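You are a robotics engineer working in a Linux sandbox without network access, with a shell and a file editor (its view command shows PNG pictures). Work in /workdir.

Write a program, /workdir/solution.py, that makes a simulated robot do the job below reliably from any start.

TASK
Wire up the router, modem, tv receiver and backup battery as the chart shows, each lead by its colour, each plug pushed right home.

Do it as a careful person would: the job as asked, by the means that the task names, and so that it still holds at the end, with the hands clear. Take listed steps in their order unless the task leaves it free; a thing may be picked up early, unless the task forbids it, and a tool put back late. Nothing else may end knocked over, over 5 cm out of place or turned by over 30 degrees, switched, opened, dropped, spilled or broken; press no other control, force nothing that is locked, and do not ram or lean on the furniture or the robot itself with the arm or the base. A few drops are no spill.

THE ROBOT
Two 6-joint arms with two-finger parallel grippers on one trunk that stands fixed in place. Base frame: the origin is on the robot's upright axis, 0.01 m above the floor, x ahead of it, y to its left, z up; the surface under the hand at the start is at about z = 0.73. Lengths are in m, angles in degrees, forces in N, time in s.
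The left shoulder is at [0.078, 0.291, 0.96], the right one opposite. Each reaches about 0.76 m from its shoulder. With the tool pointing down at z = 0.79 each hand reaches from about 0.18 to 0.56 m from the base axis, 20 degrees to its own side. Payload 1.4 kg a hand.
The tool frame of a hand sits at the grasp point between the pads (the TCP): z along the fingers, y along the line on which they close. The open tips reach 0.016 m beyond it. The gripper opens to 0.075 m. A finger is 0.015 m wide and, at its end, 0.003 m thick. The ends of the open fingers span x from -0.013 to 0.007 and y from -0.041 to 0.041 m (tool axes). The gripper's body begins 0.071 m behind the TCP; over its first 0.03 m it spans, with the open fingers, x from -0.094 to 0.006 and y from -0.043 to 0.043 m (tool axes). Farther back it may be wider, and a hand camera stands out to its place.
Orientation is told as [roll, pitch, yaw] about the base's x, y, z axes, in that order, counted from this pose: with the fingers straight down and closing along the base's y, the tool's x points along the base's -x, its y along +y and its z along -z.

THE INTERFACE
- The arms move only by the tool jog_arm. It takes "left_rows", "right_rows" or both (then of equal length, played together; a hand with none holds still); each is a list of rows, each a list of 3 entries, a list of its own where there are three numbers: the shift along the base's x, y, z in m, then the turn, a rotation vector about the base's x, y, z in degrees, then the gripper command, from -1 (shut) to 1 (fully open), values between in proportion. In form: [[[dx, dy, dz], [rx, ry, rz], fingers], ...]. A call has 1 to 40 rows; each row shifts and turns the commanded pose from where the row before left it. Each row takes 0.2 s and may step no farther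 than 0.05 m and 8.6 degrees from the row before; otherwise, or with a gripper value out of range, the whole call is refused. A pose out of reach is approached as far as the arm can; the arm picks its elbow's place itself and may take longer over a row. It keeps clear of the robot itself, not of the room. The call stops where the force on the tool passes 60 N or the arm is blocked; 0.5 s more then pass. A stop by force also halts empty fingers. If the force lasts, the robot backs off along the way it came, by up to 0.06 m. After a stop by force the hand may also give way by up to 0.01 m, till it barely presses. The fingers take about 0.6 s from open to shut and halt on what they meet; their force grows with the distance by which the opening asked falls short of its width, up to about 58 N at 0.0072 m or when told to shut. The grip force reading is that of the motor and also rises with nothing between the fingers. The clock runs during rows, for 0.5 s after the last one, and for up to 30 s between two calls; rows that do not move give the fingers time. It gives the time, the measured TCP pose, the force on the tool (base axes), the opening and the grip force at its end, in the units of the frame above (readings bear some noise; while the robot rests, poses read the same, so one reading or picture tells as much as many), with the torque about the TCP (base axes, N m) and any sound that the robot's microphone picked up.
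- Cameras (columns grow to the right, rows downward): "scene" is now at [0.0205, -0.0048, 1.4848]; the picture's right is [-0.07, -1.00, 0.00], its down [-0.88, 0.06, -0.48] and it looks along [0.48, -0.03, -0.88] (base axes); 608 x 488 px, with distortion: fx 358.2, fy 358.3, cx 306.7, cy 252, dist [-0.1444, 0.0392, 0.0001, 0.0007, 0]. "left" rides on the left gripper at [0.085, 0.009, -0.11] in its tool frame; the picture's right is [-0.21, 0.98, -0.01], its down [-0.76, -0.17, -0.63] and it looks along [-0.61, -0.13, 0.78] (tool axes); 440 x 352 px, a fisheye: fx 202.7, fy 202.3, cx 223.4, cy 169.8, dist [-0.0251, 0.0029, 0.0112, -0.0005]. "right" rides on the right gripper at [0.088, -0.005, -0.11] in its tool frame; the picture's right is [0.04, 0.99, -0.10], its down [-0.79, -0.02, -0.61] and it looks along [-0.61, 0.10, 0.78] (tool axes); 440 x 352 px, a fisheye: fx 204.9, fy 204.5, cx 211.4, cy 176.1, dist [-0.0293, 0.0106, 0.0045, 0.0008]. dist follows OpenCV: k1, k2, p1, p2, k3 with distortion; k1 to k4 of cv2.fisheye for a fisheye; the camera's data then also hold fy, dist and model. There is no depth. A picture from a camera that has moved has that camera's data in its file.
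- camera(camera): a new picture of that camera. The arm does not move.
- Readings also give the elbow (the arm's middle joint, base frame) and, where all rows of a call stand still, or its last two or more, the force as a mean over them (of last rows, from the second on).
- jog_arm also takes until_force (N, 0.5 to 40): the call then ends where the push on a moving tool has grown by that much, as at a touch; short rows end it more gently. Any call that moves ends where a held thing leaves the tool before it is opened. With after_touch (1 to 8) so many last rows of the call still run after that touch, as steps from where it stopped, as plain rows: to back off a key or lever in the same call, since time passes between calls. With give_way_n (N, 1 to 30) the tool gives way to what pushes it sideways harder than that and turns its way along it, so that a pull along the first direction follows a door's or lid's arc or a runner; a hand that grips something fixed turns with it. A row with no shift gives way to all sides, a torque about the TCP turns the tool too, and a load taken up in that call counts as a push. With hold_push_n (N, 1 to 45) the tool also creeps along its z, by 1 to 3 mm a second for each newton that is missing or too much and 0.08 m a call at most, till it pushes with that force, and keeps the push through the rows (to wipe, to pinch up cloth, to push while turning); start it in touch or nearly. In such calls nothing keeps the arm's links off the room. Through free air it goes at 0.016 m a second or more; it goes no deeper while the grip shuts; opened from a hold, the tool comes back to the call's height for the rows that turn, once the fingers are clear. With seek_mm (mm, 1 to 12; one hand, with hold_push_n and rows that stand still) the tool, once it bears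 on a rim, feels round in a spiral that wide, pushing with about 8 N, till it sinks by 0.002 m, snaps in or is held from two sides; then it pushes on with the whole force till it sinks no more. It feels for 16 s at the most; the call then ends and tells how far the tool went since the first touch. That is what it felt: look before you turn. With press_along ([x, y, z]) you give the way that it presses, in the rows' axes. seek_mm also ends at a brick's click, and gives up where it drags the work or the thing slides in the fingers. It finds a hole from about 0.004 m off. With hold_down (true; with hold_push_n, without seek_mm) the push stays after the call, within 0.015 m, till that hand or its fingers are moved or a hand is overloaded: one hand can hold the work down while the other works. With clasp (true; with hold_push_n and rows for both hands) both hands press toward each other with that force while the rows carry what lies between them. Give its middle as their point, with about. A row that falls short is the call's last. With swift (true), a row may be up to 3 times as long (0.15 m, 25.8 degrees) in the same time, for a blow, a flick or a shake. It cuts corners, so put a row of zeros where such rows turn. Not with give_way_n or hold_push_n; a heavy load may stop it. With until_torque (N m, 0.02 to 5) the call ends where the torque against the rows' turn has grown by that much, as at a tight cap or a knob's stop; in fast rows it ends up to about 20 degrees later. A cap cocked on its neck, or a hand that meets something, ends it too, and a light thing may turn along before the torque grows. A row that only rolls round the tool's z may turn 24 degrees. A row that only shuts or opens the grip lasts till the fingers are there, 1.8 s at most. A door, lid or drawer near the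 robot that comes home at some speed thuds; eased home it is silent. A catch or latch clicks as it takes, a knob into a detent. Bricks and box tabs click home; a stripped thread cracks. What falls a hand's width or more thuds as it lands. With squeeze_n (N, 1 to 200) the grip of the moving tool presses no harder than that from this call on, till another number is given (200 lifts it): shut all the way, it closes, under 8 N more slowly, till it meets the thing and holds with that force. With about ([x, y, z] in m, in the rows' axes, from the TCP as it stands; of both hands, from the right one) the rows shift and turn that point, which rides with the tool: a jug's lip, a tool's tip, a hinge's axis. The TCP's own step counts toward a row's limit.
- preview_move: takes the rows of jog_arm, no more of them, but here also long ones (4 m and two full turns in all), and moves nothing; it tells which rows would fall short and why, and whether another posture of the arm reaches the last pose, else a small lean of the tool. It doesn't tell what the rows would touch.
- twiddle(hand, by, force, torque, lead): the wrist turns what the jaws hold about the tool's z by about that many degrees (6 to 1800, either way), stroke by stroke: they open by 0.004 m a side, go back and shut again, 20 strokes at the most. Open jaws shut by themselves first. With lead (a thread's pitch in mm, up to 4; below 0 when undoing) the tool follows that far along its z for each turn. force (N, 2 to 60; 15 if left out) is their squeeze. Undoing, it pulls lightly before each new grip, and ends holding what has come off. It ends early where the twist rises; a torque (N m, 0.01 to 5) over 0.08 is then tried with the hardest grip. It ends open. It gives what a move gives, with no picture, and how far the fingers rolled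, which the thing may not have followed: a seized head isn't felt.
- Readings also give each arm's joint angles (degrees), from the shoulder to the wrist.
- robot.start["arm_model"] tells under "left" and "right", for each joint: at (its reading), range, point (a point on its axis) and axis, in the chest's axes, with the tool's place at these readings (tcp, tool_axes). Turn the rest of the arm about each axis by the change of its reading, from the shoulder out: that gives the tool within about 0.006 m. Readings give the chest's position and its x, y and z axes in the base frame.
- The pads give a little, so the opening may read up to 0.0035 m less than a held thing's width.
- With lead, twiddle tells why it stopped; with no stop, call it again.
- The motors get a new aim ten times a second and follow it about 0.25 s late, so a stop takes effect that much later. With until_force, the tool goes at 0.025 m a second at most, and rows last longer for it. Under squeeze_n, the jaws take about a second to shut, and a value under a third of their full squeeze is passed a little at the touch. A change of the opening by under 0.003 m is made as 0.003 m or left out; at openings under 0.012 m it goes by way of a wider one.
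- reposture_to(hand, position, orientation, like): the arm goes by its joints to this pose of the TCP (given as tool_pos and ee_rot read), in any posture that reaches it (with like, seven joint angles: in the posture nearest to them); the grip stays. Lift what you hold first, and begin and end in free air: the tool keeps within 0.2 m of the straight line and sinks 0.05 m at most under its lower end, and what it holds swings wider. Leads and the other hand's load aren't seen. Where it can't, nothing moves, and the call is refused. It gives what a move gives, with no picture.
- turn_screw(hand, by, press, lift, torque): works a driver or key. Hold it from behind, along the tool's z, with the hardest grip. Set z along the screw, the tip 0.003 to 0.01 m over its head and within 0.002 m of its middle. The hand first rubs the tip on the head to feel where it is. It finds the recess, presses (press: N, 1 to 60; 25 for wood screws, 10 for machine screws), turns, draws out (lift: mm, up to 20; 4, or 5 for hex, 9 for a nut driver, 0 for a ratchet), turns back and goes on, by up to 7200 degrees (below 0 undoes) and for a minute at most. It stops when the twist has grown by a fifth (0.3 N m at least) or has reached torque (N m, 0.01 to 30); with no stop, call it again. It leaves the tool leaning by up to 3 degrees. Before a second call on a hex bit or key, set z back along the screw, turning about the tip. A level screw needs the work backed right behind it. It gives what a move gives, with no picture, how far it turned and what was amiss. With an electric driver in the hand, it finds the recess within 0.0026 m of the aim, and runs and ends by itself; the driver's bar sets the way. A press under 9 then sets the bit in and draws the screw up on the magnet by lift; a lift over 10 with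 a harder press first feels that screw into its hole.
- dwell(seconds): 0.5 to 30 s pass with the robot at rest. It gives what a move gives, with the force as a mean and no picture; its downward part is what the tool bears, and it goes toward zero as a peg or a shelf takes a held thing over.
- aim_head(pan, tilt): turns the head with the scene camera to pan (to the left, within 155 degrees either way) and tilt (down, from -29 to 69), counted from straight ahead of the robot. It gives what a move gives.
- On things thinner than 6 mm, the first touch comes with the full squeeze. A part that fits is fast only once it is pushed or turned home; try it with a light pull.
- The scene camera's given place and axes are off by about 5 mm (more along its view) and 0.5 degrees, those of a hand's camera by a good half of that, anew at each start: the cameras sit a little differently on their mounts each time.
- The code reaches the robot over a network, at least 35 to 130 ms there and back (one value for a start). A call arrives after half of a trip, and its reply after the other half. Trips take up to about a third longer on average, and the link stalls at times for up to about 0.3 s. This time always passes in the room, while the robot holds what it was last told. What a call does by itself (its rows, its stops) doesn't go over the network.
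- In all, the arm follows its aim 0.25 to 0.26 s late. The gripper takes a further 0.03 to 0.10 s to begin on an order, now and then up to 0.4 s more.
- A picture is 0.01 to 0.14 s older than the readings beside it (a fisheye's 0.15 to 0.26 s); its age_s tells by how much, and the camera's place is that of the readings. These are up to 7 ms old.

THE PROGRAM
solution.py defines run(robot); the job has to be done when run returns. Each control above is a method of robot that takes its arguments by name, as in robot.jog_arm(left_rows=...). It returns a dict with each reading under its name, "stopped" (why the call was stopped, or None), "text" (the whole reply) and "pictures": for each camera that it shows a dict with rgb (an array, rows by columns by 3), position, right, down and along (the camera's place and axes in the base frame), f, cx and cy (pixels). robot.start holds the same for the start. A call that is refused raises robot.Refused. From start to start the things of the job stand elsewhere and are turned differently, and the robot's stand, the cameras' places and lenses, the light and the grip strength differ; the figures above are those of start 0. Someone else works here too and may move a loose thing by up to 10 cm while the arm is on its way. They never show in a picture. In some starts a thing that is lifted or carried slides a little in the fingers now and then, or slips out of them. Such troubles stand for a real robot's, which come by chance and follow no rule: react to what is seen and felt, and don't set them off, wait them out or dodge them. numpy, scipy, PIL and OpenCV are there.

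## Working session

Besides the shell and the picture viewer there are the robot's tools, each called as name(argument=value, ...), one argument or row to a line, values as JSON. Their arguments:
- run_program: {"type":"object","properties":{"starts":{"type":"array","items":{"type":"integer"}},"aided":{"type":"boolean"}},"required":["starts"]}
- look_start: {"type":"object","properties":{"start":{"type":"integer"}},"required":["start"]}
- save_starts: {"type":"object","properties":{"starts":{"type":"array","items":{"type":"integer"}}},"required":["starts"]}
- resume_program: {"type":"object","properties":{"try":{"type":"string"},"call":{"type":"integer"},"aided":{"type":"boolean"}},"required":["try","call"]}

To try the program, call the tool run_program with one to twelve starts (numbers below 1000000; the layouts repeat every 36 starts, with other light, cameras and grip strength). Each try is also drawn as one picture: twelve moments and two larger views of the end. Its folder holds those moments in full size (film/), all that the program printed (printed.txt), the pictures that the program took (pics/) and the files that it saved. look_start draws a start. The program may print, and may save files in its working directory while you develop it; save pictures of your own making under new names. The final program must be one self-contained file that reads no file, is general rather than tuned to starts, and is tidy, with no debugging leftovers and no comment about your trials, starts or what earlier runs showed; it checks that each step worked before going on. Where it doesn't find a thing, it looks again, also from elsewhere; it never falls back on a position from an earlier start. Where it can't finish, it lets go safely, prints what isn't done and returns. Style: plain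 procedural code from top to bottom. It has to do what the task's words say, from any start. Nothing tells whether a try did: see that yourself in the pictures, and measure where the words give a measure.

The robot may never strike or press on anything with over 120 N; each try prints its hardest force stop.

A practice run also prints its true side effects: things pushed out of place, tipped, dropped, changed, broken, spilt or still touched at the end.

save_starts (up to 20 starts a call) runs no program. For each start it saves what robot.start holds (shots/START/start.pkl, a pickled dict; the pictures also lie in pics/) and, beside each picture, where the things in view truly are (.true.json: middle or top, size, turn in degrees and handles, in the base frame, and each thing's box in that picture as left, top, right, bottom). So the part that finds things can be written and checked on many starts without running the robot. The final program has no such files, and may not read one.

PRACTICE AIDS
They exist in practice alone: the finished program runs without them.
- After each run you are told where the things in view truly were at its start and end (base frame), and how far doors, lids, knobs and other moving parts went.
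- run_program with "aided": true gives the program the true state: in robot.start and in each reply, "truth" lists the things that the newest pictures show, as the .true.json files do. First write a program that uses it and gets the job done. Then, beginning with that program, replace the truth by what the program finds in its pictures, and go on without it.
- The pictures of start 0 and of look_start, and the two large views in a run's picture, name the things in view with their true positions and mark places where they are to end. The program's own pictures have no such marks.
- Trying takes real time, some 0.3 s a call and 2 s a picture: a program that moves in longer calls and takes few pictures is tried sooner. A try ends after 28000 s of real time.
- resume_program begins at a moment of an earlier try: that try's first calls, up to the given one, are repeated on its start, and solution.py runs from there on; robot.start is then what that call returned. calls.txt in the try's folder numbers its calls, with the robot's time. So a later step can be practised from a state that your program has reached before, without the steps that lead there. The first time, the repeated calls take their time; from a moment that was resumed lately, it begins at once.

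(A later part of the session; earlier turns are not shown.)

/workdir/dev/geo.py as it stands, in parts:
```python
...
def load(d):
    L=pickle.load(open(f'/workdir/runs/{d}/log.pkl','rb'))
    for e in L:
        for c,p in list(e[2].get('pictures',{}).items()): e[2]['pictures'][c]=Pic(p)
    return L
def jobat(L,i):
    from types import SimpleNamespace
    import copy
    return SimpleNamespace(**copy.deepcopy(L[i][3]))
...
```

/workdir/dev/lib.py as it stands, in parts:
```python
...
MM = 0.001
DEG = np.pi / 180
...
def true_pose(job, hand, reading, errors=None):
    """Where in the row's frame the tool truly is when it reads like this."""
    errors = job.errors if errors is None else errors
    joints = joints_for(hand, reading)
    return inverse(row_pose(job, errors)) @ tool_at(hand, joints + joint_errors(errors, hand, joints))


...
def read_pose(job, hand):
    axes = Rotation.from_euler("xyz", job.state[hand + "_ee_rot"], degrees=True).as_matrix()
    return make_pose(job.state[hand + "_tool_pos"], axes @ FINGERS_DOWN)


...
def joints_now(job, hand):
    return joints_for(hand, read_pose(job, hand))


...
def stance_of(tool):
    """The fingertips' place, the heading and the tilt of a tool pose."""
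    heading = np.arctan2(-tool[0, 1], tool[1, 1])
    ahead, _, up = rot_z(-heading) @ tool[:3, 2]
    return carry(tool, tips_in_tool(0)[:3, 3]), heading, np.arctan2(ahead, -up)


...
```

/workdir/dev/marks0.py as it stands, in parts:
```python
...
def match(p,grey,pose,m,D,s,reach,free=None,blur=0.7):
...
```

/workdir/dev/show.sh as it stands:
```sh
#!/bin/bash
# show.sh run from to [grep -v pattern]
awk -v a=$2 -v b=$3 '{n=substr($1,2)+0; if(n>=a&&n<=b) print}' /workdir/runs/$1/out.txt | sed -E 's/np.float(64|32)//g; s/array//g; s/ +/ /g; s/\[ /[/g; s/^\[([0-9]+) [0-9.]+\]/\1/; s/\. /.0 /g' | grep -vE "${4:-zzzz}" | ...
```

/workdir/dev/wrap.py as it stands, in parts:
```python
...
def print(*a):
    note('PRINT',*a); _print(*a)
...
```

View /tmp/m.png

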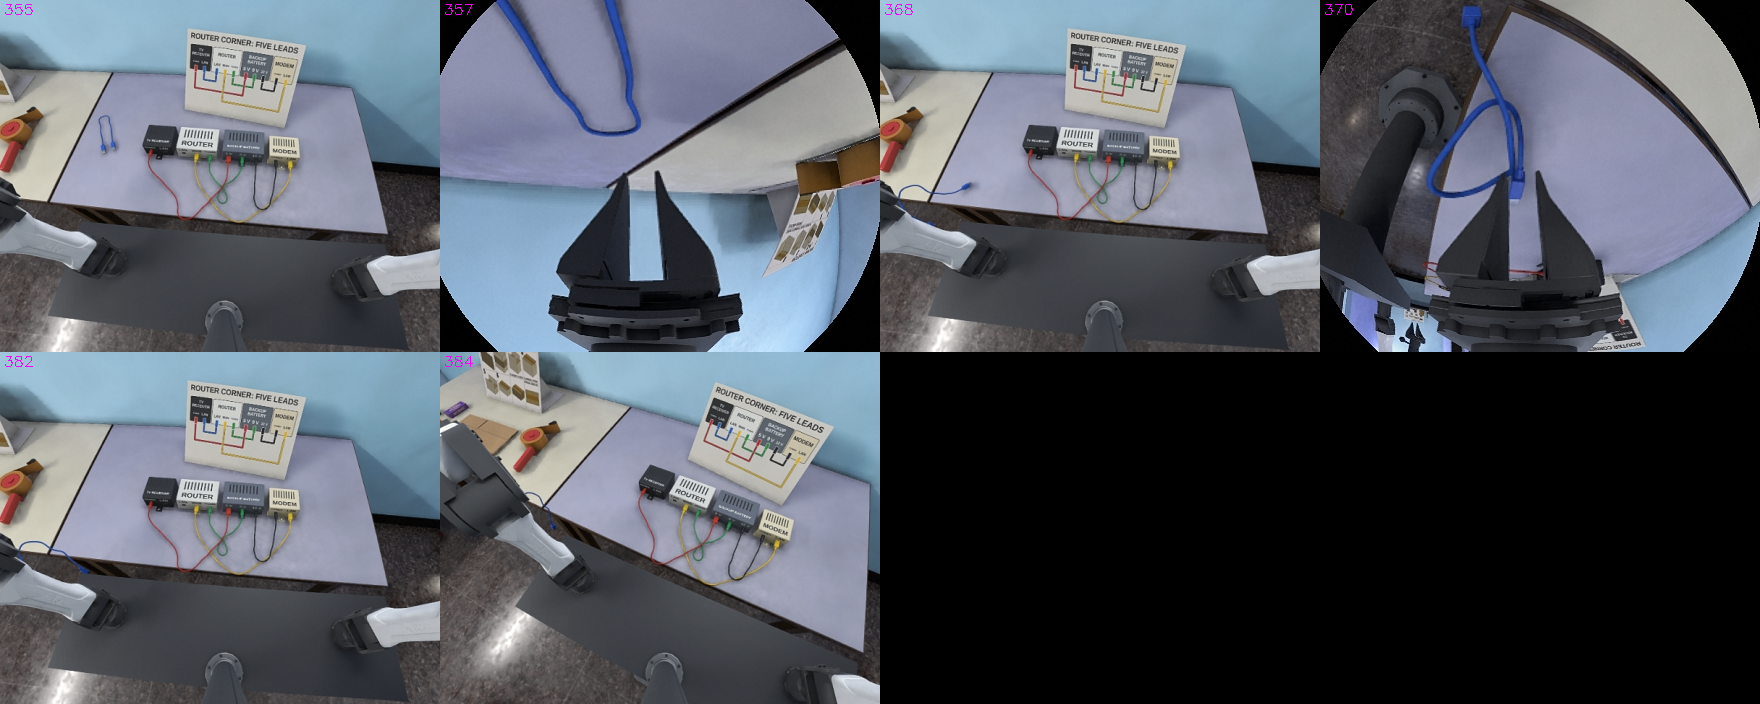

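```bash
cd /workdir/dev; export OMP_NUM_THREADS=1; ls ../runs/042_start50/film | tail -6; sed -n 356,383p ../runs/042_start50/calls.txt | cut -c1-60 | tr '\n' ';'; rm -f /tmp/m.png; python3 - <<'E'
from lib import *
from geo import *
L=load('042_start50');job=jobat(L,357)
for i in range(358,381):
    if L[i][0]=='camera': continue
    job.state=L[i][2];p,h,t=stance_of(true_pose(job,'left',read_pose(job,'left')))
    print(i,L[i][4].split('/')[-4:-1],(p/MM).round(),round(h/DEG),round(t/DEG),job.state['left_grip_width'],job.state['left_finger_force'],(joints_now(job,'left')/DEG).round())
f=cv2.imread('../runs/042_start50/film.png');print(f.shape)
a=cv2.resize(L[370][2]['pictures']['left']['rgb'][40:290,70:300],None,fx=2.6,fy=2.6,interpolation=cv2.INTER_CUBIC)[...,::-1]
b=f[-650:]
cv2.imwrite('/tmp/m.png',np.hstack([a,b[:,:1300]]))
E
```

```text
06_386s.png
07_478s.png
08_575s.png
09_655s.png
10_694s.png
11_701s.png
356 639.2 s jog_arm;357 639.6 s camera;358 641.4 s jog_arm;359 642.2 s jog_arm;360 643.6 s jog_arm;361 644.6 s jog_arm;362 646.6 s jog_arm;363 648.0 s jog_arm;364 649.0 s jog_arm;365 650.4 s jog_arm;366 653.5 s jog_arm;367 654.3 s reposture_to;368 654.8 s camera;369 661.5 s jog_arm;370 661.9 s camera;371 663.8 s jog_arm;372 665.4 s jog_arm;373 667.4 s jog_arm;374 669.5 s jog_arm;375 670.9 s jog_arm;376 677.2 s jog_arm;377 684.2 s jog_arm;378 685.2 s jog_arm;379 686.6 s jog_arm;380 689.8 s jog_arm;381 690.6 s reposture_to;382 691.0 s camera;383 693.4 s aim_head;358 ['settle', 'ease', 'aim_at'] [137. 539.  19.] 25 42 0.0183 0.1 [ 28.  63. -29. -78.  -1.  -2.]
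359 ['settle', 'ease', 'aim_at'] [135. 539.  16.] 25 42 0.0183 0.1 [ 28.  63. -28. -78.  -1.  -2.]
360 ['touch_down', 'ease', 'aim_at'] [135. 539.  -4.] 25 42 0.0183 0.1 [ 28.  66. -29. -80.  -1.  -2.]
361 ['touch_down', 'ease', 'aim_at'] [136. 540.  -6.] 25 42 0.0183 0.0 [ 28.  66. -29. -80.  -1.  -2.]
362 ['take', 'pinch', 'set_fingers'] [139. 542.  -5.] 25 43 0.0 44.7 [ 28.  67. -30. -81.  -1.  -2.]
363 ['pinch', 'ease', 'aim_at'] [137. 540.  16.] 25 42 0.0 44.8 [ 28.  64. -30. -77.  -1.  -2.]
364 ['take', 'let_go', 'set_fingers'] [136. 540.  15.] 25 42 0.0159 0.1 [ 28.  64. -30. -76.  -1.  -2.]
365 ['let_go', 'move', 'aim_at'] [133. 537.  69.] 25 40 0.0159 0.0 [ 28.  60. -35. -66.  -1.  -2.]
366 ['head_view', 'park', 'aim_at'] [-296.  534.  181.] 68 19 0.0159 0.1 [ 68.   3.  20. -43.  -0.  -0.]
367 ['finish', 'wire_up', 'head_view'] [-296.  533.  181.] 68 19 0.0159 0.0 [ 68.   3.  20. -43.  -0.  -0.]
369 ['travel', 'move', 'aim_at'] [-190.  511.   34.] -59 16 0.0189 0.0 [  49.   30.   19.  -45.  -12. -110.]
371 ['settle', 'ease', 'aim_at'] [-191.  508.   11.] -64 15 0.0189 0.0 [  49.   34.   19.  -47.  -11. -114.]
372 ['settle', 'ease', 'aim_at'] [-191.  510.   12.] -64 15 0.0189 0.1 [  49.   34.   19.  -47.  -11. -114.]
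373 ['touch_down', 'ease', 'aim_at'] [-189.  512.   -0.] -64 15 0.0189 0.0 [  49.   36.   19.  -50.  -11. -114.]
374 ['take', 'pinch', 'set_fingers'] [-190.  511.   -1.] -64 15 0.0036 20.9 [  49.   36.   20.  -50.  -11. -114.]
375 ['pinch', 'ease', 'aim_at'] [-191.  510.   24.] -64 15 0.0036 21.3 [  49.   32.   19.  -45.  -11. -114.]
376 ['swing_over', 'move', 'aim_at'] [-76. 520. 371.] 12 38 0.0036 20.2 [ 38.  15. -32. -23.  -4. -29.]
377 ['swing_over', 'move', 'aim_at'] [-100.  176.    5.] 10 15 0.0036 21.1 [-12.  25.  37. -77.   7.  21.]
378 ['swing_over', 'let_go', 'set_fingers'] [-99. 175.   4.] 10 15 0.0195 0.2 [-13.  25.  37. -78.   7.  21.]
379 ['let_go', 'move', 'aim_at'] [-104.  177.   80.] 10 15 0.0195 0.0 [-13.  14.  31. -59.   7.  21.]
380 ['head_view', 'park', 'aim_at'] [-300.  532.  181.] 68 19 0.0195 0.1 [ 68.   3.  20. -42.   0.  -0.]
(1000, 1280, 3)
```

View /tmp/m.png

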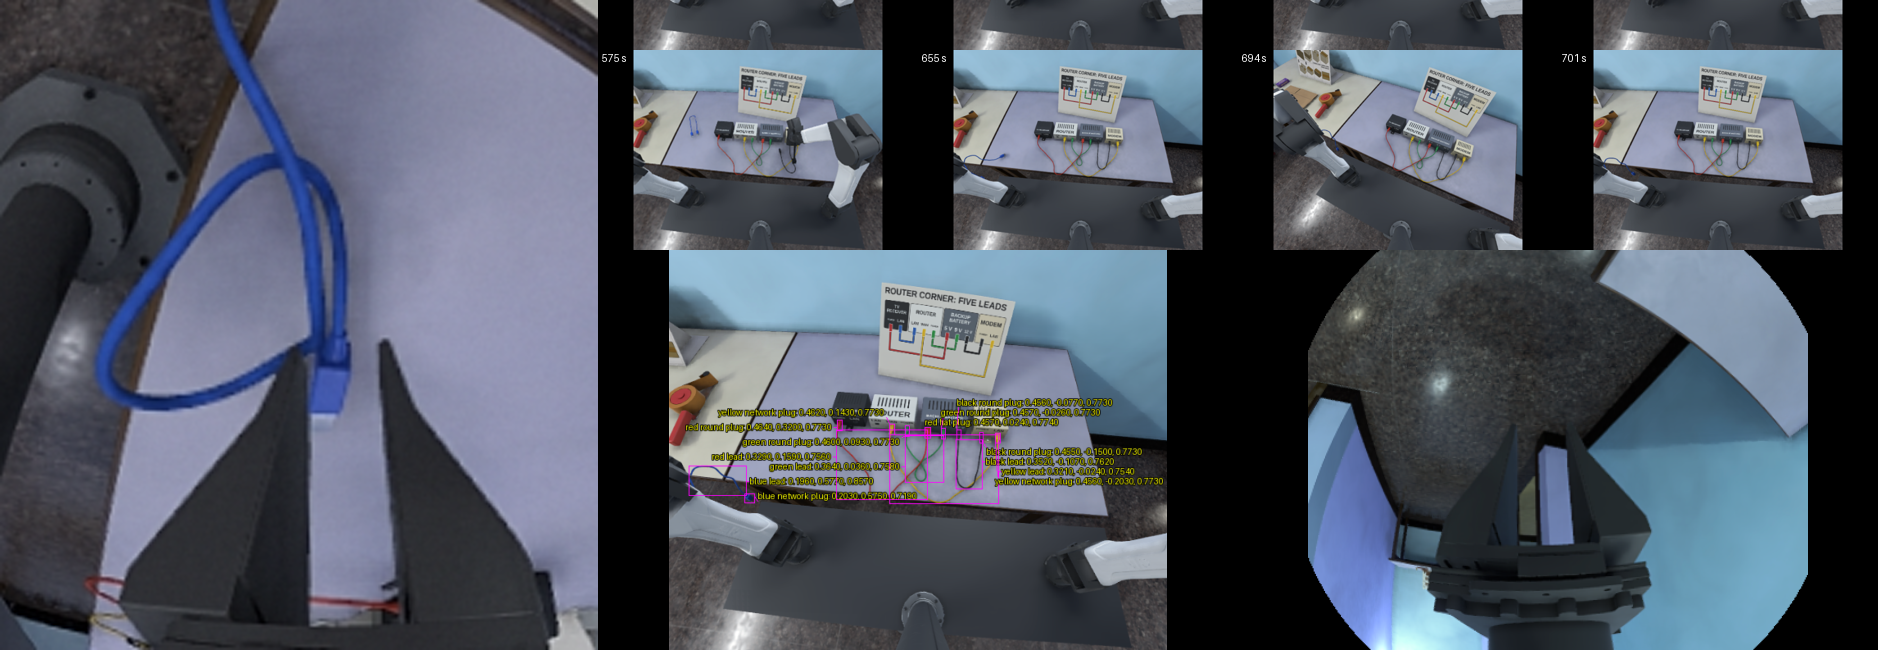

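```bash
cd /workdir/dev; export OMP_NUM_THREADS=1; cat > tk2.py <<'E'
from lib import *
from geo import *
import sys,re,glob,os
D={}
for d in sorted(glob.glob('/workdir/runs/0[2-9]*/out.txt')):
    r=d.split('/')[-2]
    if r<sys.argv[1]: continue
    try: L=load(r)
    except Exception: continue
    lead=False
    for ln in open(d):
        m=re.match(r'\[(\d+) [\d.]+\] +(\w+):? (\w+)',ln)
        if not m: continue
        if m[2]=='see': lead=m[3]=='lead';job=jobat(L,int(m[1]))
        if m[2]=='down': fl=float(ln.split('floor')[1].split()[0])
        if m[2]=='shut' and lead:
            i=int(m[1]);h='left' if 'left_rows' in L[i][1] else 'right';job.state=L[i][2];t=stance_of(true_pose(job,h,read_pose(job,h)))[2]/DEG
            F=float(re.search(r'F\[(.*?)\]',ln)[1].split()[2])
            D.setdefault(min((-18,0,15,33,42),key=lambda a:abs(a-t)),[]).append((L[i][2][h+'_grip_width']/MM,L[i+1][2][h+'_grip_width']/MM,L[i][2][h+'_finger_force'],fl,F,r[:3]+'_'+r[-2:],i))
for t in sorted(D):
    good=[x for x in D[t] if x[1]>2.4]
    print(t,len(D[t]),'good',len(good),np.median([x[:5] for x in good],0))
    for x in D[t]:
        if x[1]<=2.4 or t==42: print('    ',*[round(v,1) if not isinstance(v,str) else v for v in x])
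E
python3 tk2.py 025
```

```text
0 2 good 2 [  4.05   3.95  18.15   0.6  -12.4 ]
15 123 good 100 [ 3.2   3.1  20.3  -0.3  -5.85]
     2.1 2.0 57.9 -0.3 -3.2 025_36 93
     2.0 1.8 57.8 0.3 -3.8 025_36 105
     2.0 2.0 58.0 -5.4 -3.5 025_36 193
     2.2 2.1 57.7 -1.4 -5.1 025_36 318
     2.1 2.0 57.6 -2.8 -3.8 025_36 399
     2.2 2.2 57.8 0.7 -7.3 025_36 413
     2.1 2.1 55.3 -3.8 -4.2 025_37 87
     2.1 2.1 55.1 -0.3 -6.7 025_37 261
     1.3 1.4 54.7 1.4 -15.2 025_37 375
     0.7 0.6 55.1 1.2 -12.3 025_37 403
     2.0 2.0 54.8 1.3 -12.4 025_37 433
     1.4 1.4 55.2 0.5 -8.9 025_37 445
     2.0 2.0 54.9 0.6 -4.9 025_42 38
     1.4 1.4 54.3 -0.2 -3.5 025_42 116
     2.4 2.4 54.8 -0.5 -3.4 025_42 270
     2.5 2.4 52.9 -2.7 -6.1 025_43 40
     2.3 2.3 53.3 -2.9 -5.7 025_43 138
     2.0 1.3 52.8 -2.9 -6.6 025_43 260
     2.1 2.1 52.8 -0.7 -4.8 025_43 330
     0.0 0.0 41.9 1.7 -14.7 030_37 142
     2.0 2.0 21.1 -0.7 -4.4 031_37 22
     0.0 0.0 42.4 4.8 -7.8 034_42 7
     0.0 0.0 24.2 4.2 -5.9 042_54 171
33 25 good 8 [ 2.8   2.75 21.3  -1.8  -3.9 ]
     1.5 1.5 57.9 -6.1 -15.7 025_36 177
     0.3 0.3 55.1 -0.2 -4.6 025_37 149
     0.0 0.0 43.1 -4.5 -3.5 025_37 324
     1.7 1.7 54.9 -3.1 -5.1 025_37 337
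     0.0 0.0 48.1 -4.0 -4.3 025_42 209
     1.7 1.7 54.7 -4.5 -3.7 025_42 241
     1.4 1.4 55.2 -3.3 -5.6 025_42 253
     1.6 1.6 52.8 -3.6 -4.6 025_43 240
     1.8 1.8 53.0 -4.7 -4.3 026_43 12
     0.0 0.0 31.5 -1.6 -1.8 030_37 304
     2.3 2.3 21.4 -6.8 -1.9 030_44 180
     1.9 1.9 19.9 -1.3 -4.5 037_45 416
     2.2 2.2 22.6 -4.7 -3.0 037_46 325
     0.0 0.0 41.9 0.8 -3.2 037_48 335
     2.1 2.1 20.9 -0.0 -4.4 037_48 347
     1.4 1.4 30.5 -2.8 -3.4 042_52 166
     2.4 2.4 22.1 -3.9 -4.5 042_52 472
42 23 good 6 [ 3.   3.  18.8 -4.3 -3.6]
     0.0 0.0 45.8 -4.6 -3.0 025_42 183
     1.0 1.0 55.2 -1.9 -2.8 025_42 197
     1.4 1.4 55.1 -4.6 -3.5 025_42 225
     0.0 0.0 42.6 -4.6 -0.7 025_42 389
     1.7 1.7 54.9 -5.8 -10.8 025_42 409
     0.0 0.0 43.4 -4.5 -3.4 025_42 426
     0.0 0.0 43.4 -0.0 -1.2 030_42 194
     2.7 2.7 21.8 -4.2 -3.8 030_42 207
     0.7 0.7 51.9 -3.5 -4.7 030_42 220
     0.0 0.0 42.1 -4.7 -1.8 030_42 425
     3.1 3.1 17.6 -4.4 -4.1 030_42 437
     2.6 2.6 18.3 -0.5 -2.7 037_46 121
     2.0 2.0 19.8 -2.3 -4.1 037_47 201
     3.2 3.2 20.3 1.3 -2.2 037_48 179
     0.0 0.0 46.3 -0.5 -2.9 037_49 395
     1.7 1.7 21.9 -0.7 -2.0 037_49 407
     0.0 0.0 44.7 -5.0 -3.7 042_50 362
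     2.9 2.9 19.3 -6.3 -4.0 042_51 388
     2.3 2.3 21.1 -5.6 -4.6 042_51 401
     0.0 0.0 46.0 -0.8 -1.6 042_51 413
     2.3 2.3 19.7 -5.2 -2.6 042_51 425
     0.0 0.0 21.3 0.0 -2.4 042_53 409
     3.2 3.2 17.5 -5.8 -3.4 042_53 422
```

```bash
cd /workdir/dev; export OMP_NUM_THREADS=1; W=150 ./show.sh 042_start51 288 432 "push|light|touch|feel|sight|rest" | sed -E 's/T\[0\./T[./; s/, 0\./ ./g'
```

```text
288 NEXT red flat [22.0 316.] 38 0.67 L 58 to BACKUP BATTERY 5 V 0
288 grip ('left', (0, 15 .11, (4.2)))
290 see lead [-73.7 265.5] 26 score 1.0 crowd 0.36
292 down: floor -1.5 miss [1.73 0.02 0.01] F[1.1 0.2 -5.7] w18.5 T[.479 .281 .765] 85.0 91
293 shut: width 4.1 ahead 5.2 z -1.4 F[1.0 0.3 -5.6] w3.4 T[.478 .282 .765] 81.0 91
294 lay at [-170.0 0.] from 38 to -20 cost 1.6
295 STOPPED left stopped in row 22 (left hand): the arm was blocked; the commanded pose is now the measured one {}
295 laid F[0.0 0.0 0.] w3.4 T[.449 .255 .745] 140.0 82
300 NEXT red flat [14.0 336.] 65 0.8 L 113 to BACKUP BATTERY 5 V 1
300 grip ('left', (0, 15 .0, (0.4)))
302 see flat [11.7 333.8] 65 score 0.92 crowd 0.0
306 down: floor -3.0 miss [2.99 0.2 0.0 ] F[1.7 0.0 -5.2] w27.5 T[.511 .349 .742] 152.0 90
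307 shut: width 16.3 ahead 7.5 z -3.3 F[2.1 -0.2 -5.4] w16.0 T[.507 .351 .742] 152.0 90
308 lay at [-78.0 150.] from 65 to -30 cost 2.1
309 laid F[1.0 -0.6 -4.6] w16.0 T[.409 .178 .747] 57.0 90
314 NEXT red flat [-48.0 140.] -45 0.79 L 53 to BACKUP BATTERY 5 V 2
314 grip ('left', 'FINAL')
316 see flat [-43.5 131.0 ] -12 score 0.72 crowd 0.19
316 grip ('left', (0, 33 .0, (1.7)))
318 see flat [-40.5 137.0 ] -47 score 0.73 crowd 0.2
318 grip ('left', (0, 33 .0, (1.7)))
320 see flat [-43.5 134.8] -20 score 0.81 crowd 0.1
323 NEXT red flat [-48.0 140.] -45 0.78 L 53 to BACKUP BATTERY 5 V 3
323 grip ('left', 'FINAL')
325 see flat [-43.5 131.0 ] -12 score 0.72 crowd 0.17
325 grip ('left', (0, 15 .03, (1.9)))
327 see lead [-82.6 150.2] -27 score 0.63 crowd 0.26
330 down: floor -0.3 miss [0.74 0.1 0.01] F[1.2 -0.7 -6.7] w17.8 T[.433 .162 .746] 55.0 70
331 shut: width 3.3 ahead 4.0 z -0.5 F[1.3 -0.3 -6.5] w2.5 T[.436 .152 .746] 60.0 70
332 lay at [-124.0 200.] from -12 to -70 cost 1.7
333 laid F[0.7 -0.4 -4.5] w2.5 T[.378 .189 .748] 14.0 67
338 NEXT red flat [-102.0 156.] -79 0.79 L 108 to BACKUP BATTERY 5 V 4
338 HAUL False ('left' .23, ((0.3470586910657407), ([-0.15 .53 .0 ]), (1.5707963267948966)))
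340 see lead [-202.0 318.1] -36 score 0.96 crowd 0.03
342 down: floor 0.8 miss [0.89 0.02 0.01] F[4.8 -2.0 -16.2] w18.7 T[.381 .183 .747] 17.0 66
343 shut: width 3.7 ahead 3.7 z 0.4 F[4.6 -1.7 -15.6] w2.9 T[.477 .281 .766] 88.0 90
351 NEXT red flat [-36.0 204.] -82 0.78 L 99 to BACKUP BATTERY 5 V 5
351 grip ('left', (0, 15 .1, (7.6)))
353 see lead [-49.8 302.4] -110 score 0.0 crowd 0.0
356 NEXT red flat [-34.0 204.] -78 0.78 L 99 to BACKUP BATTERY 5 V 6
356 grip ('left', (3, -18 .03, (3.1)))
358 see lead [-49.1 231.8] -60 score 0.68 crowd 0.25
361 down: floor 18.3 miss [0.4 7.09 0.36] F[3.0 -4.5 -11.9] w18.1 T[.477 .281 .763] 81.0 98
364 down: floor 18.1 miss [0.48 6.93 0.3 ] F[3.4 -5.3 -13.4] w18.1 T[.477 .281 .763] 83.0 98
367 down: floor 17.8 miss [0.89 6.79 0.25] F[3.3 -5.1 -13.7] w18.1 T[.477 .281 .763] 83.0 98
372 NEXT red flat [-36.0 202.] -74 0.76 L 107 to BACKUP BATTERY 5 V 7
372 grip ('left', 'FINAL')
374 see flat [-36.8 188.5] -39 score 0.64 crowd 0.28
374 grip ('left', (0, 33 .0, (3.2)))
376 see flat [-29.3 193.8] -74 score 0.72 crowd 0.26
376 grip ('left', (0, 33 .0, (3.2)))
378 see flat [-35.3 191.5] -47 score 0.74 crowd 0.09
381 TURN blue [102.0 378.] -180 ('left', -3, 42, 110)
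383 see lead [207.8 400.6] 168 score 0.9 crowd 0.0
387 down: floor -6.3 miss [13.28 1.73 0.04] F[3.6 0.2 -4.1] w19.1 T[.612 .413 .743] 84.0 90
388 shut: width 3.7 ahead 16.5 z -6.3 F[3.1 0.2 -4.0 ] w2.9 T[.612 .413 .743] 84.0 90
394 TURN blue [97.0 380.] -179 ('left', -3, 42, 120)
396 see lead [187.1 396.7] 169 score 0.92 crowd 0.0
400 down: floor -5.6 miss [10.76 1.31 0.0 ] F[3.4 0.3 -4.5] w19.1 T[.604 .417 .743] 78.0 90
401 shut: width 3.1 ahead 14.7 z -5.6 F[3.4 0.3 -4.6] w2.3 T[.604 .418 .743] 77.0 90
407 TURN blue [93.0 381.] 179 ('left', -3, 42, 80)
409 see lead [219.4 388.8] -176 score 0.95 crowd 0.04
412 down: floor -0.8 miss [3.56 2.23 0.02] F[2.0 0.0 -2.9] w18.3 T[.598 .42 .743] 73.0 90
413 shut: width 0.9 ahead 4.6 z -2.3 F[0.4 -0.2 -1.6] w0.0 T[.599 .42 .743] 72.0 90
419 TURN blue [92.0 381.] 179 ('left', -3, 42, 80)
421 see lead [219.6 389.3] -175 score 0.96 crowd 0.01
424 down: floor -5.2 miss [9.04 0.02 0.04] F[2.5 0.1 -2.9] w18.9 T[.597 .42 .743] 72.0 90
425 shut: width 3.1 ahead 12.5 z -5.9 F[2.0 0.1 -2.6] w2.3 T[.597 .417 .743] 68.0 90
426 out at [-60.0 350.19] 64 h 299 cost 2.7
```

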